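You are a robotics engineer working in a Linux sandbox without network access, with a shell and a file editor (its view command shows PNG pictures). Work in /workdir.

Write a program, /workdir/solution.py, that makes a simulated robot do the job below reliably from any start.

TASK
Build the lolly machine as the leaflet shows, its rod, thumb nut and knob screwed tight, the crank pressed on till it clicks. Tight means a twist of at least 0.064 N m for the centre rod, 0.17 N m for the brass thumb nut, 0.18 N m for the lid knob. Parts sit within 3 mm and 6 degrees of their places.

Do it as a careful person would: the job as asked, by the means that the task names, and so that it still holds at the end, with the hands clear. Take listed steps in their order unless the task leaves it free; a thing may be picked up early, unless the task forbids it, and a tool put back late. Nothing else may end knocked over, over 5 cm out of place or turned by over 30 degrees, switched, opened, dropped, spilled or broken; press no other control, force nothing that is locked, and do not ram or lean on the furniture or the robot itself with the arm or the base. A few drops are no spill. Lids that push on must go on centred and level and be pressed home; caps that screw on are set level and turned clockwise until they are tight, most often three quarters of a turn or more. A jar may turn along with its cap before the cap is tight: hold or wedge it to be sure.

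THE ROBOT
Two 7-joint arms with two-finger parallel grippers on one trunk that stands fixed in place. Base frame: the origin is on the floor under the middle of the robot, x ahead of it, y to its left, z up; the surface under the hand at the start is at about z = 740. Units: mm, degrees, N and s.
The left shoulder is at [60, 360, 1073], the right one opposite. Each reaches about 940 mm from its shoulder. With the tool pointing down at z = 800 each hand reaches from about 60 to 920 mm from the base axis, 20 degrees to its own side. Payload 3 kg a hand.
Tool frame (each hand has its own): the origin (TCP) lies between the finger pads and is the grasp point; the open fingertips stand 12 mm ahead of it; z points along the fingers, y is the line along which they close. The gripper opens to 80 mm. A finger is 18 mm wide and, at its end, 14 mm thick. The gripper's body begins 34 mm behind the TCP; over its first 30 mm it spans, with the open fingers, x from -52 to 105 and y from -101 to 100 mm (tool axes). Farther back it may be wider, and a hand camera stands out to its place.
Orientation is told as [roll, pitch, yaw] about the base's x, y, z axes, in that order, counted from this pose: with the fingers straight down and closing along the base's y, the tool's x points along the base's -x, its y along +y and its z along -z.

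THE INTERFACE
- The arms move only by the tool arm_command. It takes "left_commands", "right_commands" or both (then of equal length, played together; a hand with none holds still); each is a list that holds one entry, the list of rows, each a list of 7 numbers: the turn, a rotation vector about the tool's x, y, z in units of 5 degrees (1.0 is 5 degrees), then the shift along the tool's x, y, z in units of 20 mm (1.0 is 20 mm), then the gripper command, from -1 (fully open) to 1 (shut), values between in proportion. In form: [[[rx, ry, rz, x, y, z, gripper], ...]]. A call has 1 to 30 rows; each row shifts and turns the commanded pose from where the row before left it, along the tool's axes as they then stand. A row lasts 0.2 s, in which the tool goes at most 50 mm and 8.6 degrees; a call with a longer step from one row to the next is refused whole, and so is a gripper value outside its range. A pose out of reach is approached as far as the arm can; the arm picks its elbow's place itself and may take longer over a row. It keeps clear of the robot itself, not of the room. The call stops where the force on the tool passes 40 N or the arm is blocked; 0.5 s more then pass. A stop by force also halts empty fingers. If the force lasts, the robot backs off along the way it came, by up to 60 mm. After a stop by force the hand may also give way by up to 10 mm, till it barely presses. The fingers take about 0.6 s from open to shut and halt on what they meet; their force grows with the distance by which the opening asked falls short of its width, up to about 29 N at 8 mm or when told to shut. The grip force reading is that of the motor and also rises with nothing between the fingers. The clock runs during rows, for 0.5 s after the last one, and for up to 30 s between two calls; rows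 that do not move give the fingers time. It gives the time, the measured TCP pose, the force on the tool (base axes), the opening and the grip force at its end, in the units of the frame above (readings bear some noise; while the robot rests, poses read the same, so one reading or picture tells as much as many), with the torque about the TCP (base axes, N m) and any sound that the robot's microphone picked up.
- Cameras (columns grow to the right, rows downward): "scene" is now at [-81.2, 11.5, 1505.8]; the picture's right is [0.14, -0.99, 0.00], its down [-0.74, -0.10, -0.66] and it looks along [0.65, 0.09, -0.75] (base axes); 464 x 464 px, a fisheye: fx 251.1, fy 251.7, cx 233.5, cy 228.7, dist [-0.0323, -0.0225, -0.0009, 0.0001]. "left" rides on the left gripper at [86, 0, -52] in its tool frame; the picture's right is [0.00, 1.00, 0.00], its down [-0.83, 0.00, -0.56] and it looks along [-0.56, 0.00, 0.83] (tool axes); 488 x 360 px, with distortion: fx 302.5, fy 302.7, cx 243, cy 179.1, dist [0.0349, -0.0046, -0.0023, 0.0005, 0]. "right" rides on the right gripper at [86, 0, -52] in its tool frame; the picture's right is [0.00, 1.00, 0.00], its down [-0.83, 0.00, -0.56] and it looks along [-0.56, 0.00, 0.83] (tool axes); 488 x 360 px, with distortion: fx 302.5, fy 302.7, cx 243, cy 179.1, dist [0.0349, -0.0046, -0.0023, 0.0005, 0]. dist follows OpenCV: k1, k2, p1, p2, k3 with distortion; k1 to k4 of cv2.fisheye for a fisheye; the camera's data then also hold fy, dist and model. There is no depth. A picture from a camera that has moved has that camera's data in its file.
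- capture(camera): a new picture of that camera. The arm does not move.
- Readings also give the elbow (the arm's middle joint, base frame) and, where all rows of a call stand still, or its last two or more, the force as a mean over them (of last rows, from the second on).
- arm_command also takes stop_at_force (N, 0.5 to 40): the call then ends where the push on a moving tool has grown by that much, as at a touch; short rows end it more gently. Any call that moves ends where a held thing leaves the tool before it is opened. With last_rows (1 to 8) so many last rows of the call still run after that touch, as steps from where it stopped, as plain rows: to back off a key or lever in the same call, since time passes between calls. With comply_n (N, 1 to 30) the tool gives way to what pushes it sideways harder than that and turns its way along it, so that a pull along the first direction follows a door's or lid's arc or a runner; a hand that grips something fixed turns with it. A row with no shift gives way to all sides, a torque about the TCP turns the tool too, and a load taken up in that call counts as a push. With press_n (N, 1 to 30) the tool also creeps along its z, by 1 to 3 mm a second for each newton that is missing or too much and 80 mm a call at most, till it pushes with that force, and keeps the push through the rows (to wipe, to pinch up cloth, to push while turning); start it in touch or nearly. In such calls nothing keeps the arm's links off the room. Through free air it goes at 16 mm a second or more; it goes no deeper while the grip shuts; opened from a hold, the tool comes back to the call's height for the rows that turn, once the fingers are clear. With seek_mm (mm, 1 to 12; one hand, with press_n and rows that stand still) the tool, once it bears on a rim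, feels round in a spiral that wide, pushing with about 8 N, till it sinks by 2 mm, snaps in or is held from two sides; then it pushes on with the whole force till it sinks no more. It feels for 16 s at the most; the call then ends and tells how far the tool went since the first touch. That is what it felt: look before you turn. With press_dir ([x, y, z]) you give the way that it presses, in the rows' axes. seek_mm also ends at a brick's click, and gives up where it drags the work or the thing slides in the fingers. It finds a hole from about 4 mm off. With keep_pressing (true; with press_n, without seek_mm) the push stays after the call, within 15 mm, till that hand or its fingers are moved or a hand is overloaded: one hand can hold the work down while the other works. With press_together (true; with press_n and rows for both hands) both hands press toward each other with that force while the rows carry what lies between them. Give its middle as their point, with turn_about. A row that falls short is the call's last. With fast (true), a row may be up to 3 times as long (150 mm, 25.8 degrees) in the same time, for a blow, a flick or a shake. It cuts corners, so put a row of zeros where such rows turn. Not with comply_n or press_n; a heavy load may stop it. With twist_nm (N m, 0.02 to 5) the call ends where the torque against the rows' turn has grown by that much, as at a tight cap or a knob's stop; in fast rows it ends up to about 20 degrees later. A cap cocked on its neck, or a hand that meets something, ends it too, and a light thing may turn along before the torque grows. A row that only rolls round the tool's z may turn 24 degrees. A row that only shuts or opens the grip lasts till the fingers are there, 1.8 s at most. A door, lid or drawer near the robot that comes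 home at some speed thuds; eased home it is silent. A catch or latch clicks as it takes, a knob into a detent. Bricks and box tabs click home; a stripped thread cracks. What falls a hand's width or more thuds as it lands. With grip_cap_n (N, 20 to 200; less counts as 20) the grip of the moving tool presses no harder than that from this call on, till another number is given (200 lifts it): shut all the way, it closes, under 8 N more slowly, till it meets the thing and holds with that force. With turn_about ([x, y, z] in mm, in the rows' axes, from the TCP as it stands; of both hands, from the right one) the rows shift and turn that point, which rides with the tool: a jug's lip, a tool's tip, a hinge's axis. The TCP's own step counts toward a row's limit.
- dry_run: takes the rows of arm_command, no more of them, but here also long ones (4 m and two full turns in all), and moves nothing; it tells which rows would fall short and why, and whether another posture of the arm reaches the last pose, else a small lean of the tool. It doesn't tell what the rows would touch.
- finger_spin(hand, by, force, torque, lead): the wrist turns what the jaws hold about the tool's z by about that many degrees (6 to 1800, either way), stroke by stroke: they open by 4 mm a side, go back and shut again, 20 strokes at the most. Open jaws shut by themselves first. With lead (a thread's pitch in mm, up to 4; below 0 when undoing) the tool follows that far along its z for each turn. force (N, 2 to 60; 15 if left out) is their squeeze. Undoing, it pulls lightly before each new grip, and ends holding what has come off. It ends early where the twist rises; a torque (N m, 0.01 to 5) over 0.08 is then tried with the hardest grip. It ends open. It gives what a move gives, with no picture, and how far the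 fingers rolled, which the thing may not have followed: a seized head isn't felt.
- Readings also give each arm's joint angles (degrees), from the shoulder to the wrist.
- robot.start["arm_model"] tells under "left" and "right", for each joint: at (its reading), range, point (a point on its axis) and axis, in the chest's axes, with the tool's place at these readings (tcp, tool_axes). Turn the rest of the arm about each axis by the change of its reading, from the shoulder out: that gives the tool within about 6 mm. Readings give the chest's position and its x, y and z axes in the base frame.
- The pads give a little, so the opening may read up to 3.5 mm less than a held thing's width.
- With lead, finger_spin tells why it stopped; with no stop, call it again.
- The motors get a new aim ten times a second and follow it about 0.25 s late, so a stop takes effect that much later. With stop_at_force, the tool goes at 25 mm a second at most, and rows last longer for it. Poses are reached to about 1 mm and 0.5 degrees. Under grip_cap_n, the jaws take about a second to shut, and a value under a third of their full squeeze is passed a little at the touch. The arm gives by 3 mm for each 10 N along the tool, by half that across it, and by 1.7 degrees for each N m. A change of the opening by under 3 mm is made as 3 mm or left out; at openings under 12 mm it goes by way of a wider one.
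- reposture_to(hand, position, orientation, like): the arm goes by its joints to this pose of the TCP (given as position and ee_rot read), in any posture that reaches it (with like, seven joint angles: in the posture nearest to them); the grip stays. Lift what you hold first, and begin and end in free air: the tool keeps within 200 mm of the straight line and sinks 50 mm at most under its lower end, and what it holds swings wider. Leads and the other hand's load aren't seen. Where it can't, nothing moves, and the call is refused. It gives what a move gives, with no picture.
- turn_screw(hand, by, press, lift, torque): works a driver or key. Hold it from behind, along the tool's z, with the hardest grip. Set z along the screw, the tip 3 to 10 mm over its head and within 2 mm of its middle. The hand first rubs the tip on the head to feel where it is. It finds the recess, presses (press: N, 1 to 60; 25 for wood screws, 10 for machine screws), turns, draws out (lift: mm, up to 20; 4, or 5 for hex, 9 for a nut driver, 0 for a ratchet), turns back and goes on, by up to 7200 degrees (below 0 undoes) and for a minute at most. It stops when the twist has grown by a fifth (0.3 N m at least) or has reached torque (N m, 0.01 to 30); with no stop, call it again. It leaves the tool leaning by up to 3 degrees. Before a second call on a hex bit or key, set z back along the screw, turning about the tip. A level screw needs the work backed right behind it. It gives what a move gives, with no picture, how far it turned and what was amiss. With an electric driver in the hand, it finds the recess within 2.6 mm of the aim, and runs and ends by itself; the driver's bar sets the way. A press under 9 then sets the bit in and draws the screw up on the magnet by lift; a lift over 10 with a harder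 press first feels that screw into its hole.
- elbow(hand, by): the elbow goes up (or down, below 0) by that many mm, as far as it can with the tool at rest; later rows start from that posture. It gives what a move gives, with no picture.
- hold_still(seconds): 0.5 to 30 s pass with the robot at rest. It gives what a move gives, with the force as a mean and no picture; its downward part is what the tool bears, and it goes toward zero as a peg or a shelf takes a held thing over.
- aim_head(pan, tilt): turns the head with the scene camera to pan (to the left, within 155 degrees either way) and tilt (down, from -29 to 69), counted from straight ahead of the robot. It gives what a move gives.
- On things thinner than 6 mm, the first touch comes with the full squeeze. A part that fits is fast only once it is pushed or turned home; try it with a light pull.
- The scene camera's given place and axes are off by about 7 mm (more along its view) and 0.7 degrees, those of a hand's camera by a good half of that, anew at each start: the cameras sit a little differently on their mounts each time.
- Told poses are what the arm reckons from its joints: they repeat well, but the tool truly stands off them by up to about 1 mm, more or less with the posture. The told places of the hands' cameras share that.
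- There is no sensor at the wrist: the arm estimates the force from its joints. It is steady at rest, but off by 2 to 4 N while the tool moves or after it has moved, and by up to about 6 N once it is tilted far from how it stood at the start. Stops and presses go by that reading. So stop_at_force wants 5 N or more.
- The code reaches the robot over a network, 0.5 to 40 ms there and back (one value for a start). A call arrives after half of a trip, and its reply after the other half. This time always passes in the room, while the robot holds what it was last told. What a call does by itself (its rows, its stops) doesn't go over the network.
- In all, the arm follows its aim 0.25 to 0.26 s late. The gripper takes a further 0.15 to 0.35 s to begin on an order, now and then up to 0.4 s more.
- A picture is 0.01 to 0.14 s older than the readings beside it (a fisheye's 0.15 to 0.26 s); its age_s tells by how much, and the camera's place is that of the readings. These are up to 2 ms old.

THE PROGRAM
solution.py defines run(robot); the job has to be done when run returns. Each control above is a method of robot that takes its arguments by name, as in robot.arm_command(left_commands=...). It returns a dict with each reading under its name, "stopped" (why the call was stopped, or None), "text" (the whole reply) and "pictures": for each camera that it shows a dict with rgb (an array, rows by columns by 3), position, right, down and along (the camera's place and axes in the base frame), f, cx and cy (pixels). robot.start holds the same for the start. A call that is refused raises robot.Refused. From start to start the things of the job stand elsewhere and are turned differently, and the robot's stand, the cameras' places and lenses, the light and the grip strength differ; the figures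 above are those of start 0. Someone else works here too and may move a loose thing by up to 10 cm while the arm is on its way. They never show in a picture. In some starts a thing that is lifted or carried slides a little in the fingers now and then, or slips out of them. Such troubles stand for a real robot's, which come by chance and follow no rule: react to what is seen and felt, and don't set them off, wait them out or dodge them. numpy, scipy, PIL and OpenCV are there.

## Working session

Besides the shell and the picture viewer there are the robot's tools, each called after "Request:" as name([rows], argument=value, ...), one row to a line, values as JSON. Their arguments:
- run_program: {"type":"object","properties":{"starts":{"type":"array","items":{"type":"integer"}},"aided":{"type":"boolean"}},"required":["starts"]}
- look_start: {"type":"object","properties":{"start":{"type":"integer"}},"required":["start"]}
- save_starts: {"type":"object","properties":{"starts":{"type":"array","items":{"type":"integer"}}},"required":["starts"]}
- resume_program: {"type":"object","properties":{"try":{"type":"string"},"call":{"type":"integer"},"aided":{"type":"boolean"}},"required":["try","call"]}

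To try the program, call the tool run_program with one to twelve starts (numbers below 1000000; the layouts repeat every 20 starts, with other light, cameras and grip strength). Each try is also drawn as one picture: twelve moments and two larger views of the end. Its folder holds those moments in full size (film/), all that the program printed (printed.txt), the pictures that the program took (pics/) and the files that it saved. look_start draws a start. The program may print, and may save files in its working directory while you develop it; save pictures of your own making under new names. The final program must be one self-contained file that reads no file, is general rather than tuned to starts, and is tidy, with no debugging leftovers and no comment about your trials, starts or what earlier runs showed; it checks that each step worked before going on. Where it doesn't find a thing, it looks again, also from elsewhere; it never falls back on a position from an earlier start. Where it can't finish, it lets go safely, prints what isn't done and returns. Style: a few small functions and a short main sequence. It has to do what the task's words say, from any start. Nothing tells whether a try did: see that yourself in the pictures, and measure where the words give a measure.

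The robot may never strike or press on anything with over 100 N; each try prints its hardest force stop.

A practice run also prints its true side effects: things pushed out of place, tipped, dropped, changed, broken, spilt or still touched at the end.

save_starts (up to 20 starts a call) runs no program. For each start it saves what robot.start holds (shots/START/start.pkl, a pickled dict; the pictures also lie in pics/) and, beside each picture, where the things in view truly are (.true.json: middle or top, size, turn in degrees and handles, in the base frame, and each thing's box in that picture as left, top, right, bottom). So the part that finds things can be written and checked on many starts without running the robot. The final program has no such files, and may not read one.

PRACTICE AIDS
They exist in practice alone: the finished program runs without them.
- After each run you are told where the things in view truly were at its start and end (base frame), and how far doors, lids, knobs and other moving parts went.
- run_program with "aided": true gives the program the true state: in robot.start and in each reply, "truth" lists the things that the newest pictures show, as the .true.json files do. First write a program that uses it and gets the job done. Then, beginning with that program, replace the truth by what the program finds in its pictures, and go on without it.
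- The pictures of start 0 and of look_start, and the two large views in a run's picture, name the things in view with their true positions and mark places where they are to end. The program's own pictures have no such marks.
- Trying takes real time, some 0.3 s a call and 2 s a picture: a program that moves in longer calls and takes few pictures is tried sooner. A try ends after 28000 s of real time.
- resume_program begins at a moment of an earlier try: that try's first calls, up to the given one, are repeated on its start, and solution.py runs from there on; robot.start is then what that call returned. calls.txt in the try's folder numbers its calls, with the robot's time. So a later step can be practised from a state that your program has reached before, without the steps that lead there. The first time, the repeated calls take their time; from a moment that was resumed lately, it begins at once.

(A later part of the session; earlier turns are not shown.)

Request:
run_program(starts=[290,302,299,300,301,303,304,305,306,307,308,311], aided=true)

```text
start 290: the program ran to its end; ended at 2042 s after 1203 calls; force stops 0; side effects: none; picture: runs/057_start290/film.png
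truly, at the start (base frame, mm): lolly machine body middle [811.0, 85.0, 798.0], turned 84.0 degrees; catch dish middle [444.0, 173.0, 749.0], turned -175.0 degrees; chute plate middle [638.0, 326.0, 752.0], turned -82.0 degrees; coin mechanism middle [409.0, 381.0, 771.0], turned -103.0 degrees; feed bowl middle [556.0, 163.0, 757.0], turned -90.0 degrees; portion rotor middle [448.0, 19.0, 750.0], turned 118.0 degrees; rotor guard middle [626.0, 54.0, 749.0], turned -148.0 degrees; globe seat middle [834.0, -76.0, 748.0], turned 23.0 degrees; clear globe middle [684.0, -270.0, 790.0], turned 107.0 degrees; globe top plate middle [411.0, -76.0, 749.0], turned 95.0 degrees; domed lid middle [672.0, -103.0, 756.0], turned 150.0 degrees; crank handle middle [655.0, 393.0, 748.0], turned -62.0 degrees; centre rod middle [398.0, 296.0, 838.0], turned -103.0 degrees; timber parts holder middle [420.0, 389.0, 757.0], turned -103.0 degrees; lolly machine leaflet middle [882.0, 468.0, 873.0], turned -89.0 degrees
truly, at the end (base frame, mm): globe top plate middle [405.0, 91.0, 749.0], turned 174.0 degrees; timber parts holder middle [419.0, 389.0, 757.0], turned -103.0 degrees

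start 302: the program ran to its end; ended at 1802 s after 1121 calls; force stops 0; side effects: none; picture: runs/057_start302/film.png
truly, at the start (base frame, mm): lolly machine body middle [647.0, -18.0, 798.0], turned -94.0 degrees; catch dish middle [795.0, -144.0, 749.0], turned -37.0 degrees; chute plate middle [447.0, -14.0, 752.0], turned -41.0 degrees; coin mechanism middle [496.0, 169.0, 771.0], turned -89.0 degrees; feed bowl middle [712.0, 156.0, 757.0], turned -131.0 degrees; portion rotor middle [670.0, 299.0, 750.0], turned -35.0 degrees; rotor guard middle [425.0, 176.0, 749.0], turned 3.0 degrees; globe seat middle [589.0, -395.0, 748.0], turned 45.0 degrees; clear globe middle [785.0, -305.0, 790.0], turned -35.0 degrees; globe top plate middle [721.0, -442.0, 749.0], turned 49.0 degrees; domed lid middle [668.0, -139.0, 756.0], turned 87.0 degrees; crank handle middle [602.0, 343.0, 748.0], turned 103.0 degrees; centre rod middle [506.0, 84.0, 838.0], turned -89.0 degrees; lid knob middle [569.0, -162.0, 751.0], turned -50.0 degrees; timber parts holder middle [505.0, 179.0, 757.0], turned -89.0 degrees
truly, at the end (base frame, mm): feed bowl middle [697.0, -32.0, 861.0], turned -11.0 degrees; portion rotor middle [696.0, -32.0, 859.0], turned 82.0 degrees; rotor guard middle [696.0, -31.0, 877.0], turned -43.0 degrees; globe seat middle [697.0, -32.0, 881.0], turned -87.0 degrees; clear globe middle [696.0, -32.0, 932.0], turned -6.0 degrees; domed lid middle [696.0, -32.0, 996.0], turned 71.0 degrees; centre rod middle [696.0, -32.0, 937.0], turned 121.0 degrees; lid knob middle [696.0, -32.0, 1023.0], turned 64.0 degrees

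start 299: the program ran to its end; ended at 2217 s after 1232 calls; force stops 0; side effects: none; picture: runs/057_start299/film.png
truly, at the start (base frame, mm): lolly machine body middle [688.0, -52.0, 798.0], turned 85.0 degrees; catch dish middle [559.0, 367.0, 749.0], turned -28.0 degrees; chute plate middle [683.0, 225.0, 752.0], turned 66.0 degrees; coin mechanism middle [376.0, 200.0, 771.0], turned -64.0 degrees; feed bowl middle [375.0, 25.0, 757.0], turned -69.0 degrees; portion rotor middle [611.0, 100.0, 750.0], turned -32.0 degrees; rotor guard middle [507.0, 465.0, 749.0], turned -60.0 degrees; globe seat middle [483.0, -405.0, 748.0], turned -76.0 degrees; clear globe middle [584.0, -291.0, 790.0], turned -169.0 degrees; globe top plate middle [503.0, -72.0, 749.0], turned 76.0 degrees; domed lid middle [710.0, -387.0, 756.0], turned 130.0 degrees; crank handle middle [475.0, 45.0, 748.0], turned -103.0 degrees; centre rod middle [420.0, 126.0, 838.0], turned -64.0 degrees; brass thumb nut middle [824.0, -149.0, 747.0], turned 114.0 degrees; timber parts holder middle [379.0, 212.0, 757.0], turned -64.0 degrees; lolly machine leaflet middle [864.0, 330.0, 873.0], turned -93.0 degrees
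truly, at the end (base frame, mm): lolly machine body middle [628.0, -7.0, 798.0], turned -76.0 degrees; catch dish middle [570.0, -21.0, 757.0], turned 83.0 degrees; chute plate middle [595.0, -16.0, 780.0], turned -76.0 degrees; coin mechanism middle [593.0, -16.0, 817.0], turned -76.0 degrees; feed bowl middle [653.0, -1.0, 861.0], turned -131.0 degrees; portion rotor middle [654.0, -1.0, 859.0], turned 102.0 degrees; rotor guard middle [654.0, -1.0, 877.0], turned 120.0 degrees; globe seat middle [654.0, -2.0, 881.0], turned 116.0 degrees; clear globe middle [654.0, -2.0, 932.0], turned -81.0 degrees; domed lid middle [655.0, 0.0, 996.0], turned 9.0 degrees; crank handle middle [579.0, -20.0, 811.0], turned -76.0 degrees; centre rod middle [654.0, 0.0, 937.0], turned 92.0 degrees; lid knob middle [654.0, 0.0, 1023.0], turned 113.0 degrees

start 300: the program ran to its end; ended at 1810 s after 1052 calls; force stops 0; side effects: none; picture: runs/057_start300/film.png
truly, at the start (base frame, mm): lolly machine body middle [476.0, 20.0, 798.0], turned -58.0 degrees; catch dish middle [496.0, 468.0, 749.0], turned -68.0 degrees; chute plate middle [622.0, 211.0, 752.0], turned 173.0 degrees; coin mechanism middle [475.0, 291.0, 771.0], turned -92.0 degrees; feed bowl middle [622.0, 395.0, 757.0], turned -34.0 degrees; portion rotor middle [748.0, -17.0, 750.0], turned 176.0 degrees; rotor guard middle [701.0, 242.0, 749.0], turned 65.0 degrees; globe seat middle [387.0, -187.0, 748.0], turned 73.0 degrees; clear globe middle [507.0, -395.0, 790.0], turned 104.0 degrees; globe top plate middle [617.0, -169.0, 749.0], turned -135.0 degrees; domed lid middle [372.0, -322.0, 756.0], turned 22.0 degrees; crank handle middle [641.0, -6.0, 748.0], turned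 41.0 degrees; centre rod middle [480.0, 206.0, 838.0], turned -92.0 degrees; brass thumb nut middle [664.0, -85.0, 747.0], turned 147.0 degrees; lid knob middle [543.0, -134.0, 751.0], turned 8.0 degrees; timber parts holder middle [483.0, 301.0, 757.0], turned -92.0 degrees
truly, at the end (base frame, mm): lid knob middle [504.0, 50.0, 1023.0], turned -13.0 degrees

start 301: the program ran to its end; ended at 1935 s after 1110 calls; force stops 0; side effects: none; picture: runs/057_start301/film.png
truly, at the start (base frame, mm): lolly machine body middle [601.0, -7.0, 798.0], turned -88.0 degrees; catch dish middle [432.0, 166.0, 749.0], turned -12.0 degrees; chute plate middle [513.0, 469.0, 752.0], turned -124.0 degrees; coin mechanism middle [496.0, 248.0, 771.0], turned -90.0 degrees; feed bowl middle [680.0, 503.0, 757.0], turned -4.0 degrees; portion rotor middle [640.0, 181.0, 750.0], turned -3.0 degrees; rotor guard middle [732.0, 221.0, 749.0], turned -27.0 degrees; globe seat middle [645.0, -444.0, 748.0], turned 151.0 degrees; clear globe middle [492.0, -156.0, 790.0], turned -135.0 degrees; globe top plate middle [820.0, -109.0, 749.0], turned 73.0 degrees; domed lid middle [743.0, 20.0, 756.0], turned -93.0 degrees; centre rod middle [504.0, 163.0, 838.0], turned -90.0 degrees; brass thumb nut middle [620.0, -285.0, 747.0], turned -82.0 degrees; lid knob middle [667.0, -132.0, 751.0], turned 133.0 degrees; timber parts holder middle [504.0, 258.0, 757.0], turned -90.0 degrees; lolly machine leaflet middle [902.0, 261.0, 873.0], turned -87.0 degrees
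truly, at the end (base frame, mm): lolly machine body middle [506.0, 55.0, 798.0], turned -72.0 degrees; catch dish middle [450.0, 37.0, 757.0], turned 21.0 degrees; coin mechanism middle [472.0, 43.0, 817.0], turned -72.0 degrees; feed bowl middle [532.0, 63.0, 861.0], turned 130.0 degrees; portion rotor middle [532.0, 63.0, 859.0], turned -179.0 degrees; rotor guard middle [531.0, 63.0, 877.0], turned 96.0 degrees; globe seat middle [532.0, 63.0, 881.0], turned -163.0 degrees; clear globe middle [532.0, 63.0, 932.0], turned -87.0 degrees; globe top plate middle [531.0, 63.0, 984.0], turned 61.0 degrees; domed lid middle [532.0, 63.0, 996.0], turned -75.0 degrees; crank handle middle [458.0, 39.0, 811.0], turned -72.0 degrees; centre rod middle [531.0, 63.0, 937.0], turned 48.0 degrees; brass thumb nut middle [531.0, 63.0, 1000.0], turned 75.0 degrees; lid knob middle [531.0, 63.0, 1023.0], turned -95.0 degrees

start 303: the program ran to its end; ended at 1730 s after 1007 calls; force stops 1, the hardest at 40 N; side effects: none; picture: runs/057_start303/film.png
truly, at the start (base frame, mm): lolly machine body middle [754.0, -83.0, 798.0], turned 53.0 degrees; catch dish middle [326.0, 78.0, 749.0], turned -36.0 degrees; chute plate middle [490.0, 416.0, 752.0], turned -93.0 degrees; coin mechanism middle [368.0, 252.0, 771.0], turned -88.0 degrees; feed bowl middle [585.0, 419.0, 757.0], turned 179.0 degrees; portion rotor middle [524.0, 301.0, 750.0], turned 138.0 degrees; rotor guard middle [524.0, 149.0, 749.0], turned -86.0 degrees; globe seat middle [599.0, -164.0, 748.0], turned -81.0 degrees; clear globe middle [534.0, -349.0, 790.0], turned -178.0 degrees; globe top plate middle [693.0, -323.0, 749.0], turned -88.0 degrees; domed lid middle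 [391.0, -96.0, 756.0], turned -2.0 degrees; crank handle middle [589.0, 136.0, 748.0], turned -105.0 degrees; centre rod middle [380.0, 168.0, 838.0], turned -88.0 degrees; brass thumb nut middle [560.0, 10.0, 747.0], turned 148.0 degrees; lid knob middle [601.0, 74.0, 751.0], turned -29.0 degrees; timber parts holder middle [376.0, 263.0, 757.0], turned -88.0 degrees
truly, at the end (base frame, mm): lolly machine body middle [503.0, -112.0, 798.0], turned -31.0 degrees; feed bowl middle [516.0, -88.0, 861.0], turned -80.0 degrees; portion rotor middle [516.0, -88.0, 859.0], turned -73.0 degrees; rotor guard middle [517.0, -88.0, 877.0], turned 63.0 degrees; globe seat middle [516.0, -89.0, 881.0], turned -95.0 degrees; clear globe middle [516.0, -88.0, 932.0], turned 151.0 degrees; domed lid middle [517.0, -89.0, 996.0], turned -109.0 degrees; centre rod middle [517.0, -89.0, 937.0], turned -142.0 degrees; lid knob middle [517.0, -89.0, 1023.0], turned -99.0 degrees

start 304: the program ran to its end; ended at 2283 s after 1356 calls; force stops 0; side effects: none; picture: runs/057_start304/film.png
truly, at the start (base frame, mm): lolly machine body middle [701.0, -252.0, 798.0], turned -101.0 degrees; catch dish middle [706.0, -11.0, 749.0], turned 85.0 degrees; chute plate middle [578.0, 168.0, 752.0], turned -159.0 degrees; coin mechanism middle [461.0, 114.0, 771.0], turned -90.0 degrees; feed bowl middle [689.0, 105.0, 757.0], turned 52.0 degrees; portion rotor middle [695.0, -96.0, 750.0], turned -165.0 degrees; rotor guard middle [814.0, 124.0, 749.0], turned 86.0 degrees; globe seat middle [446.0, -280.0, 748.0], turned -50.0 degrees; clear globe middle [584.0, -509.0, 790.0], turned -80.0 degrees; globe top plate middle [498.0, -143.0, 749.0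], turned 154.0 degrees; domed lid middle [818.0, -403.0, 756.0], turned -84.0 degrees; crank handle middle [575.0, -70.0, 748.0], turned 54.0 degrees; centre rod middle [469.0, 29.0, 838.0], turned -90.0 degrees; brass thumb nut middle [483.0, -509.0, 747.0], turned -171.0 degrees; lid knob middle [591.0, -344.0, 751.0], turned 6.0 degrees; timber parts holder middle [469.0, 124.0, 757.0], turned -90.0 degrees
truly, at the end (base frame, mm): lolly machine body middle [602.0, -236.0, 798.0], turned -124.0 degrees; catch dish middle [553.0, -202.0, 757.0], turned 173.0 degrees; chute plate middle [574.0, -216.0, 780.0], turned -124.0 degrees; coin mechanism middle [572.0, -216.0, 817.0], turned -124.0 degrees; feed bowl middle [625.0, -250.0, 861.0], turned -113.0 degrees; rotor guard middle [626.0, -251.0, 877.0], turned 53.0 degrees; globe seat middle [626.0, -251.0, 881.0], turned -55.0 degrees; clear globe middle [625.0, -250.0, 932.0], turned 83.0 degrees; crank handle middle [560.0, -207.0, 811.0], turned -124.0 degrees; lid knob middle [625.0, -251.0, 1023.0], turned 1.0 degrees

start 305: the program ran to its end; ended at 1847 s after 1023 calls; force stops 0; side effects: none; picture: runs/057_start305/film.png
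truly, at the start (base frame, mm): lolly machine body middle [599.0, -26.0, 798.0], turned -43.0 degrees; catch dish middle [549.0, -174.0, 749.0], turned -84.0 degrees; chute plate middle [443.0, 9.0, 752.0], turned 88.0 degrees; coin mechanism middle [418.0, 185.0, 771.0], turned -97.0 degrees; feed bowl middle [587.0, 370.0, 757.0], turned 168.0 degrees; portion rotor middle [742.0, 255.0, 750.0], turned -21.0 degrees; rotor guard middle [555.0, 207.0, 749.0], turned -109.0 degrees; globe seat middle [415.0, -95.0, 748.0], turned -53.0 degrees; clear globe middle [554.0, -363.0, 790.0], turned 8.0 degrees; globe top plate middle [465.0, -213.0, 749.0], turned 136.0 degrees; domed lid middle [763.0, -192.0, 756.0], turned -47.0 degrees; crank handle middle [639.0, 129.0, 748.0], turned -147.0 degrees; centre rod middle [416.0, 99.0, 838.0], turned -97.0 degrees; brass thumb nut middle [622.0, -207.0, 747.0], turned -12.0 degrees; lid knob middle [676.0, -229.0, 751.0], turned 36.0 degrees; lolly machine leaflet middle [903.0, 213.0, 873.0], turned -88.0 degrees
truly, at the end (base frame, mm): domed lid middle [650.0, -26.0, 996.0], turned -49.0 degrees; brass thumb nut middle [649.0, -26.0, 1000.0], turned -156.0 degrees; lid knob middle [649.0, -26.0, 1023.0], turned -180.0 degrees

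start 306: the program ran to its end; ended at 2828 s after 1566 calls; force stops 0; side effects: none; picture: runs/057_start306/film.png
truly, at the start (base frame, mm): lolly machine body middle [661.0, -79.0, 798.0], turned -99.0 degrees; catch dish middle [389.0, -102.0, 749.0], turned 44.0 degrees; chute plate middle [322.0, -3.0, 752.0], turned 23.0 degrees; coin mechanism middle [357.0, 221.0, 771.0], turned -86.0 degrees; feed bowl middle [483.0, 158.0, 757.0], turned -63.0 degrees; portion rotor middle [602.0, 157.0, 750.0], turned -152.0 degrees; rotor guard middle [472.0, -18.0, 749.0], turned 29.0 degrees; globe seat middle [500.0, -124.0, 748.0], turned -180.0 degrees; clear globe middle [538.0, -422.0, 790.0], turned 121.0 degrees; globe top plate middle [508.0, -235.0, 749.0], turned -171.0 degrees; domed lid middle [613.0, -223.0, 756.0], turned -2.0 degrees; crank handle middle [377.0, 56.0, 748.0], turned -180.0 degrees; centre rod middle [371.0, 136.0, 838.0], turned -86.0 degrees; lid knob middle [306.0, -293.0, 751.0], turned 174.0 degrees; timber parts holder middle [365.0, 231.0, 757.0], turned -86.0 degrees; lolly machine leaflet middle [826.0, 314.0, 873.0], turned -78.0 degrees
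truly, at the end (base frame, mm): lolly machine body middle [609.0, -68.0, 798.0], turned -151.0 degrees; catch dish middle [580.0, -17.0, 757.0], turned -153.0 degrees; chute plate middle [592.0, -38.0, 780.0], turned -151.0 degrees; coin mechanism middle [591.0, -37.0, 817.0], turned -151.0 degrees; feed bowl middle [621.0, -92.0, 861.0], turned -95.0 degrees; portion rotor middle [622.0, -92.0, 859.0], turned -18.0 degrees; rotor guard middle [622.0, -93.0, 877.0], turned 28.0 degrees; globe seat middle [622.0, -92.0, 881.0], turned -162.0 degrees; clear globe middle [622.0, -92.0, 932.0], turned -175.0 degrees; domed lid middle [623.0, -93.0, 996.0], turned -62.0 degrees; crank handle middle [584.0, -24.0, 811.0], turned -151.0 degrees; centre rod middle [622.0, -92.0, 937.0], turned 75.0 degrees; brass thumb nut middle [622.0, -92.0, 1000.0], turned 53.0 degrees; lid knob middle [622.0, -92.0, 1023.0], turned -123.0 degrees

start 307: the program ran to its end; ended at 1728 s after 1051 calls; force stops 0; side effects: none; picture: runs/057_start307/film.png
truly, at the start (base frame, mm): lolly machine body middle [506.0, -50.0, 798.0], turned -102.0 degrees; catch dish middle [302.0, 265.0, 749.0], turned -53.0 degrees; chute plate middle [343.0, 47.0, 752.0], turned 37.0 degrees; coin mechanism middle [399.0, 230.0, 771.0], turned -99.0 degrees; feed bowl middle [321.0, -50.0, 757.0], turned -129.0 degrees; portion rotor middle [550.0, -234.0, 750.0], turned -1.0 degrees; rotor guard middle [503.0, 179.0, 749.0], turned -91.0 degrees; globe seat middle [396.0, -206.0, 748.0], turned 26.0 degrees; clear globe middle [586.0, -435.0, 790.0], turned -48.0 degrees; globe top plate middle [427.0, -308.0, 749.0], turned 153.0 degrees; domed lid middle [278.0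, -168.0, 756.0], turned -7.0 degrees; crank handle middle [574.0, 108.0, 748.0], turned 89.0 degrees; centre rod middle [394.0, 145.0, 838.0], turned -99.0 degrees; brass thumb nut middle [475.0, 78.0, 747.0], turned -16.0 degrees; lid knob middle [431.0, -384.0, 751.0], turned 80.0 degrees; timber parts holder middle [409.0, 239.0, 757.0], turned -99.0 degrees
truly, at the end (base frame, mm): lolly machine body middle [532.0, -82.0, 798.0], turned -30.0 degrees; catch dish middle [502.0, -133.0, 757.0], turned -9.0 degrees; coin mechanism middle [515.0, -113.0, 817.0], turned -30.0 degrees; feed bowl middle [546.0, -59.0, 861.0], turned -101.0 degrees; portion rotor middle [545.0, -59.0, 859.0], turned 119.0 degrees; rotor guard middle [545.0, -59.0, 877.0], turned 118.0 degrees; globe seat middle [545.0, -60.0, 881.0], turned 12.0 degrees; clear globe middle [545.0, -59.0, 932.0], turned 11.0 degrees; domed lid middle [546.0, -60.0, 996.0], turned 158.0 degrees; crank handle middle [507.0, -126.0, 811.0], turned -30.0 degrees; centre rod middle [546.0, -59.0, 937.0], turned -25.0 degrees; lid knob middle [546.0, -59.0, 1023.0], turned 71.0 degrees

start 308: the program ran to its end; ended at 2549 s after 1401 calls; force stops 0; side effects: none; picture: runs/057_start308/film.png
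truly, at the start (base frame, mm): lolly machine body middle [519.0, 20.0, 798.0], turned 60.0 degrees; catch dish middle [681.0, 11.0, 749.0], turned 19.0 degrees; chute plate middle [524.0, 426.0, 752.0], turned 125.0 degrees; coin mechanism middle [492.0, 238.0, 771.0], turned -91.0 degrees; feed bowl middle [611.0, 382.0, 757.0], turned -34.0 degrees; portion rotor middle [706.0, 338.0, 750.0], turned -85.0 degrees; rotor guard middle [699.0, 176.0, 749.0], turned 142.0 degrees; globe seat middle [815.0, -227.0, 748.0], turned -173.0 degrees; clear globe middle [604.0, -370.0, 790.0], turned 108.0 degrees; globe top plate middle [615.0, -158.0, 749.0], turned 131.0 degrees; domed lid middle [788.0, -121.0, 756.0], turned 48.0 degrees; crank handle middle [729.0, 96.0, 748.0], turned -49.0 degrees; centre rod middle [498.0, 153.0, 838.0], turned -91.0 degrees; brass thumb nut middle [602.0, 147.0, 747.0], turned -65.0 degrees; timber parts holder middle [501.0, 248.0, 757.0], turned -91.0 degrees; lolly machine leaflet middle [918.0, 199.0, 873.0], turned -98.0 degrees
truly, at the end (base frame, mm): lolly machine body middle [545.0, -32.0, 798.0], turned -47.0 degrees; catch dish middle [502.0, -73.0, 757.0], turned -73.0 degrees; coin mechanism middle [518.0, -56.0, 817.0], turned -47.0 degrees; feed bowl middle [565.0, -14.0, 861.0], turned 131.0 degrees; portion rotor middle [565.0, -13.0, 859.0], turned 33.0 degrees; rotor guard middle [565.0, -13.0, 877.0], turned -84.0 degrees; globe seat middle [565.0, -14.0, 881.0], turned 80.0 degrees; clear globe middle [565.0, -14.0, 932.0], turned -177.0 degrees; globe top plate middle [565.0, -14.0, 984.0], turned 85.0 degrees; crank handle middle [507.0, -66.0, 811.0], turned -47.0 degrees; centre rod middle [565.0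, -14.0, 937.0], turned 102.0 degrees; brass thumb nut middle [565.0, -14.0, 1000.0], turned 71.0 degrees; lid knob middle [565.0, -14.0, 1023.0], turned -107.0 degrees

start 311: the program ran to its end; ended at 1855 s after 1037 calls; force stops 0; side effects: none; picture: runs/057_start311/film.png
truly, at the start (base frame, mm): lolly machine body middle [698.0, 364.0, 798.0], turned 151.0 degrees; catch dish middle [498.0, 113.0, 749.0], turned -43.0 degrees; chute plate middle [568.0, 297.0, 752.0], turned -98.0 degrees; coin mechanism middle [488.0, 294.0, 771.0], turned -95.0 degrees; feed bowl middle [700.0, 134.0, 757.0], turned 13.0 degrees; portion rotor middle [758.0, -109.0, 750.0], turned -163.0 degrees; rotor guard middle [419.0, 286.0, 749.0], turned -80.0 degrees; globe seat middle [658.0, -71.0, 748.0], turned 112.0 degrees; clear globe middle [814.0, -253.0, 790.0], turned 109.0 degrees; globe top plate middle [548.0, -193.0, 749.0], turned 116.0 degrees; domed lid middle [665.0, -230.0, 756.0], turned -49.0 degrees; centre rod middle [489.0, 208.0, 838.0], turned -95.0 degrees; brass thumb nut middle [679.0, 13.0, 747.0], turned 37.0 degrees; timber parts holder middle [497.0, 303.0, 757.0], turned -95.0 degrees
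truly, at the end (base frame, mm): lolly machine body middle [598.0, 169.0, 798.0], turned -13.0 degrees; catch dish middle [584.0, 111.0, 757.0], turned 20.0 degrees; coin mechanism middle [589.0, 134.0, 817.0], turned -13.0 degrees; feed bowl middle [603.0, 196.0, 861.0], turned -111.0 degrees; portion rotor middle [603.0, 196.0, 859.0], turned 152.0 degrees; rotor guard middle [603.0, 196.0, 877.0], turned -109.0 degrees; globe seat middle [603.0, 197.0, 881.0], turned 151.0 degrees; clear globe middle [603.0, 197.0, 932.0], turned 147.0 degrees; domed lid middle [604.0, 196.0, 996.0], turned -154.0 degrees; crank handle middle [586.0, 119.0, 811.0], turned -13.0 degrees; centre rod middle [604.0, 195.0, 937.0], turned -70.0 degrees; lid knob middle [604.0, 195.0, 1023.0], turned 20.0 degrees
```

```bash
cd /workdir && ls && ./ev 057 "DROP" 120
```

```text
__pycache__
ba0.py
build.sh
dbgs.py
dev
dimfit.py
ed.py
ev
final.py
geo.py
groups.py
layouts.py
lg
lint.py
lr
meas.py
mk.py
off.py
old
p2
pics
runs
scene.py
shots
show.py
sm
solution.py
src
start0
sv.py
tmp
tools.py
== 057_start290
239 TROUBLE the crank is not where it was
240 NOW crank [587, 406, 748] -47 104
627 TROUBLE the plate slipped out of the fingers [602.32 44.04 893.42]
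628 NOW plate [602, 59, 751] 130 169
650 not ready plate -99 [ 0. 0. -1.] plate right 22.81 54.23 [0. 1. 0.05]
689 not ready plate -99 [-0.02 0.01 -1. ] plate right 55.42 57.81 [-0. 1. 0.05]
705 TROUBLE the fingers missed the plate
706 NOW plate [474, 60, 749] -51 178
729 not ready plate -99 [ 0. 0. -1.] plate right 49.53 55.7 [0. 1. 0.05]
771 not ready plate -99 [0. 1. 0.] plate right 50.48 58.65 [0. 0. 1.]
788 NOW plate [427, 77, 768] -119 90
810 not ready plate -99 [0. 1. 0.] plate right 45.95 55.54 [0. 0. 1.]
851 not ready plate -99 [0.17 0.99 0.01] plate right 2 57.1 [0. 0. 1.]
910 not ready plate -99 [0. 1. 0.] plate right 40.66 55.71 [0. 0. 1.]
922 TROUBLE the plate is not where it was
1148 not ready plate -99 [-0.37 0.8 0.48] plate left -12 62.18 [-0.33 0.71 0.62]
1150 TROUBLE the left hand was held up: stopped in row 11 (left hand): the force on the tool changed by as much as was a
1179 not ready plate -99 [-0.2 0.98 0. ] plate left 2 57.57 [0. 0. 1.]
1196 NOW plate [425, 79, 768] -133 84
1196 FAILED the plate could not be fitted
== 057_start299
76 TROUBLE the body is not where it was
77 NOW body [760, -33, 798] 85 0
276 TROUBLE own put back of the coin
277 NOW coin [590, -16, 851] -75 90
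348 not ready coin -99 [ 0. 0.8 -0.6] coin left 28.43 54.29 [0. 0.75 0.66]
445 not ready crank -13.77 [0. 0.24 0.97] crank right 26.03 31.48 [0. 0.24 0.97]
580 TROUBLE own put back of the rod
581 NOW rod [652, 2, 956] 120 0
1231 DONE
== 057_start300
78 not ready dish -99 [0. 0. 1.] dish left 29.6 43.02 [0. 0. 1.]
890 TROUBLE the knob slipped out of the fingers [531.82 -50.54 970.69]
891 NOW knob [687, 24, 774] -121 76
916 not ready knob -99 [ 0. 1. -0.] knob right 27.97 56.58 [ 0. 1. -0.]
958 not ready knob -99 [ 0. 1. -0.] knob left 34.75 34.79 [0. 0. 1.]
1051 DONE
== 057_start301
220 TROUBLE own put back of the coin
221 NOW coin [469, 45, 857] -74 90
298 not ready coin -99 [ 0.01 0.79 -0.61] coin left 18.16 30.58 [0. 0.75 0.66]
489 TROUBLE own put back of the rod
490 NOW rod [529, 64, 957] -88 1
1109 DONE
== 057_start302
113 TROUBLE the machine is not where it was
116 TROUBLE the dish slipped out of the fingers [ 794.74 -144.47 765.73]
117 NOW dish [800, -169, 749] -60 0
641 TROUBLE the fingers missed the seat
642 NOW seat [589, -400, 748] 36 0
1120 DONE
== 057_start303
330 TROUBLE own put back of the rod
331 NOW rod [517, -90, 957] -120 1
686 > arm_command stopped in row 1 (right hand): the force on the tool passed its limit at 40 N (the readings are from a
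728 TROUBLE the plate slipped out of the fingers [ 602.48 -172.06 984.2 ]
729 NOW plate [665, -198, 758] -95 19
885 TROUBLE the lid slipped out of the fingers [389.74 -95.72 760.05]
886 NOW lid [390, -96, 756] -2 0
1006 DONE
== 057_start304
220 TROUBLE the right hand was held up: stopped in row 8 (left hand): the held thing left the tool; the commanded pose i
224 TROUBLE the coin slipped out of the fingers [673.42 -11.07 779.33]
225 NOW coin [501, -162, 761] 174 1
282 not ready coin -99 [ 0.01 -1. -0.02] coin left 1.56 18.45 [ 0.01 -1. -0.02]
331 not ready coin -99 [ 0.02 -1. 0.01] coin right 12.75 20.56 [ 0.02 -0.05 1. ]
817 TROUBLE the globe is not where it was
818 NOW globe [537, -569, 790] -80 0
859 DROP globe
862 NOW globe [548, -591, 789] -79 77
882 not ready globe -99 [0.04 0.97 0.23] globe right 33.23 65.4 [0. 0. 1.]
962 TROUBLE the plate is not where it was
963 NOW plate [496, -127, 749] 136 0
1116 TROUBLE the lid slipped out of the fingers [ 760.45 -330.14 859.15]
1117 NOW lid [800, -359, 756] -74 0
1137 not ready lid -7.07 [0. 0. 1.] lid right 2.11 47.06 [0. 0. 1.]
1222 not ready knob -6.6 [0. 0. 1.] knob right 28.76 42.26 [0. 0. 1.]
1355 DONE
== 057_start305
599 DROP globe
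602 NOW globe [471, -385, 793] -158 178
786 TROUBLE the nut is not where it was
787 NOW nut [646, -303, 747] -2 0
981 TROUBLE the knob does not get tight
982 NOW knob [650, -27, 1023] -172 0
1022 DONE
== 057_start306
121 TROUBLE the machine is not where it was
326 TROUBLE own put back of the coin
327 NOW coin [585, -39, 847] -150 90
400 not ready coin -99 [ 0. 0.79 -0.61] coin left 13.14 29.55 [0. 0.87 0.48]
450 not ready coin -99 [0.12 0.75 0.64] coin left 60.78 60.92 [0. 0.75 0.66]
498 not ready coin -99 [ 0.13 0.75 -0.65] coin left 37.11 54.53 [0. 0.75 0.66]
544 not ready coin -99 [-0. 0.79 -0.61] coin left 58.76 44.19 [0. 0.75 0.66]
642 not ready crank -71.03 [0. 0.24 0.97] crank right 16.6 25.93 [0. 0.24 0.97]
1030 DROP globe
1033 NOW globe [562, -421, 789] 99 77
1204 TROUBLE the globe is nowhere to be seen
1227 not ready globe -99 [0.22 0.95 0.23] globe right 19.76 59.76 [0. 0. 1.]
1565 DONE
== 057_start307
185 > arm_command right hand out of reach, approached as far as the arm can: row 1 (row 1: the arm would meet the other 
362 TROUBLE own put back of the rod
363 NOW rod [545, -61, 957] -121 0
1050 DONE
== 057_start308
235 TROUBLE own put back of the coin
236 NOW coin [517, -60, 855] -46 90
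313 not ready coin -99 [ 0. 0.8 -0.6] coin left -0.31 14.2 [0. 0.75 0.66]
361 not ready coin -99 [0.64 0.76 0.13] coin left 3.58 13.95 [ 0.77 -0.62 0.16]
411 not ready coin -99 [ 0. -1. 0.] coin left 3.52 15.4 [ 0. -0.05 1. ]
431 TROUBLE the coin slipped out of the fingers [620.01 248.68 787.17]
432 NOW coin [639, 258, 752] -26 0
491 not ready coin -99 [ 0. -1. 0.] coin left 3.5 15.4 [ 0. -0.05 1. ]
601 TROUBLE the crank is not where it was
602 NOW crank [634, 78, 748] -71 104
628 not ready crank -15.14 [0. 0.24 0.97] crank right 5.59 15.37 [0. 0.24 0.97]
767 TROUBLE own put back of the rod
768 NOW rod [563, -13, 957] -106 0
931 TROUBLE the bowl slipped out of the fingers [600.81 258.95 791.41]
932 NOW bowl [632, 289, 757] -106 0
1400 DONE
== 057_start311
62 TROUBLE the body slipped out of the fingers [677.55 319.7 792.33]
63 NOW body [692, 357, 798] 141 0
159 not ready chute -8.58 [0. 0.28 0.96] chute left 0.24 58.09 [0. 0.28 0.96]
399 TROUBLE the rod slipped out of the fingers [488.8 209.81 791.49]
400 NOW rod [487, 209, 838] -94 1
899 TROUBLE the lid is not where it was
900 NOW lid [608, -274, 756] -50 0
1036 DONE
```

```bash
cd /workdir && wc -l src/*.py && cat lr && ./lr 057_start290 600 800 200 120
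```

```text
    95 src/a_head.py
   120 src/b_shape.py
   113 src/c_parts.py
   177 src/d_view.py
    87 src/e_arm.py
   119 src/f_hand.py
   160 src/g_bench.py
   168 src/h_locate.py
   149 src/i_find.py
   260 src/j_plan.py
   133 src/k_handle.py
   347 src/l_build.py
    23 src/z_main.py
  1951 total
#!/bin/bash
# lr run from to [width] [maxlines]: log lines of a call range
awk -v a=$2 -v b=$3 '{n=substr($1,2)+0; if ($1 ~ /^\[[0-9]+$/) c=n; if (c>=a && c<=b) print}' $(ls -d /workdir/runs/$1* | tail -1)/log.txt | grep -v -e SAVED -e ' found ' -e ' drift ' -e ' machine ' | awk '!/ (closer|slot) / || !seen[$1]++' | cut -c1-${4:-150} | uniq | head -${5:-60}
[607 980s] inspect globe d105 [-0.81 -0.16  0.22  0.36 -0.27  0.  ] 0.55
[607 980s] TRUTH body [ -0.16 -27.08  58.  ] yaw 0.34 tilt 0 [  0. 117.] @ 607
[607 980s] TRUTH globe [ -0.86  -1.07 192.  ] yaw 8.34 tilt 0 [142. 242.] @ 607
[608 981s] plan plate  left 35.34 47.91 0
[613 993s] measure plate d106 [-0.1  -0.64 -0.02  0.    0.    0.  ] 0.7 0.7
[617 997s] measure plate d107 [ 0.09 -0.03  0.06  0.    0.    0.  ] 0.73 0.68
[623 1003s] gripped plate  20.7 22 [ 0.4 -0.6  0.5]
[625 1004s] load plate d108 [-0.14 -0.08  0.06  0.   -0.33  0.09] 0.64 0.74 20.7 
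[627 1009s]    > arm_command heard: thud | stopped in row 18 (left hand): the held thing left the tool; the commanded pose is now the measured one
[627 1009s] TROUBLE the plate slipped out of the fingers  [602.32  44.04 893.42]
[628 1009s] NOW plate [602.0, 59.0, 751.0] 130.0 169 @ 628
[636 1021s] search plate d110 1.43
[650 1048s] closer plate d111 0.53 0.72 [ 0.  0. -1.] [604.31  58.57 748.5 ]
[650 1048s] not ready plate  -99 [ 0.  0. -1.] plate right 22.81 54.23 [0.   1.   0.05]
[655 1066s] measure plate d114 [-0.46  0.48 -0.03  0.   -0.   -0.  ] 0.62 0.63
[659 1070s] measure plate d115 [-0.11  0.06 -0.13  0.   -0.   -0.  ] 0.64 0.68
[665 1077s] gripped plate  58.5 59.57 [-1.8  1.1  0.1]
[667 1077s] load plate d116 [ 0.33 -0.05  0.12 -0.23  0.51  0.02] 0.67 0.72 58.5 
[672 1086s] load plate d117 [-0.02 -0.13 -0.6   0.   -0.07 -0.  ] 0.67 0.69 58.5 
[674 1088s]    > arm_command stopped in row 5 (right hand): TOUCH
[674 1088s] set down plate  [-0.19 -1.37  0.74  0.16 -0.07 -0.49] [-2.1  1.4  0.7]
[689 1112s] closer plate d118 0.55 0.78 [-0.02  0.01 -1.  ] [471.14  61.41 749.36]
[689 1112s] not ready plate  -99 [-0.02  0.01 -1.  ] plate right 55.42 57.81 [-0.    1.    0.05]
[694 1130s] measure plate d121 [-0.55 -0.37 -0.01 -0.   -0.   -0.  ] 0.82 0.82
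[698 1134s] measure plate d122 [-0.23 -0.16  0.01 -0.   -0.   -0.  ] 0.81 0.76
[704 1140s] gripped plate  54.8 59.57 [-0.7 -0.4 -0.3]
[705 1141s] TROUBLE the fingers missed the plate  [0. 0. 0.]
[706 1141s] NOW plate [474.0, 60.0, 749.0] -51.0 178 @ 704
[717 1160s] search plate d124 1.37
[729 1178s] closer plate d125 0.48 0.8 [ 0.  0. -1.] [474.46  60.45 748.39]
[729 1178s] not ready plate  -99 [ 0.  0. -1.] plate right 49.53 55.7 [0.   1.   0.05]
[737 1207s] measure plate d128 [-0.32 -0.87 -0.01  0.    0.    0.  ] 0.61 0.62
[741 1211s] measure plate d129 [ 0.01  0.04 -0.    0.    0.    0.  ] 0.61 0.59
[747 1218s] gripped plate  56.2 59.57 [ 1.4 -0.8  0.1]
[749 1218s] load plate d130 [-0.01  0.45  0.01 -0.39 -0.06  0.02] 0.65 0.77 56.2 
[754 1225s] load plate d131 [ 0.04 -0.04  0.28 -0.01  0.42  0.  ] 0.59 0.66 56.2 
[756 1228s] set down plate  [ 0.68 -4.14 -0.09  0.03  0.14 -0.09] [-0.9  0.4  2.8]
[771 1252s] closer plate d132 0.46 0.49 [0. 1. 0.] [426.89  76.46 769.72]
[771 1252s] not ready plate  -99 [0. 1. 0.] plate right 50.48 58.65 [0. 0. 1.]
[776 1269s] measure plate d135 [ 1.14 -0.   -0.23  0.    0.21  0.  ] 0.74 0.74
[780 1273s] measure plate d136 [ 0.03 -0.01 -0.   -0.   -0.   -0.  ] 0.72 0.66
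[786 1279s] gripped plate  54.4 59.57 [ 1.9 -2.   0.1]
[787 1280s] TROUBLE the fingers missed the plate  [0. 0. 0.]
[788 1280s] NOW plate [427.0, 77.0, 768.0] -119.0 90 @ 788
[798 1296s] search plate d138 1.3
```

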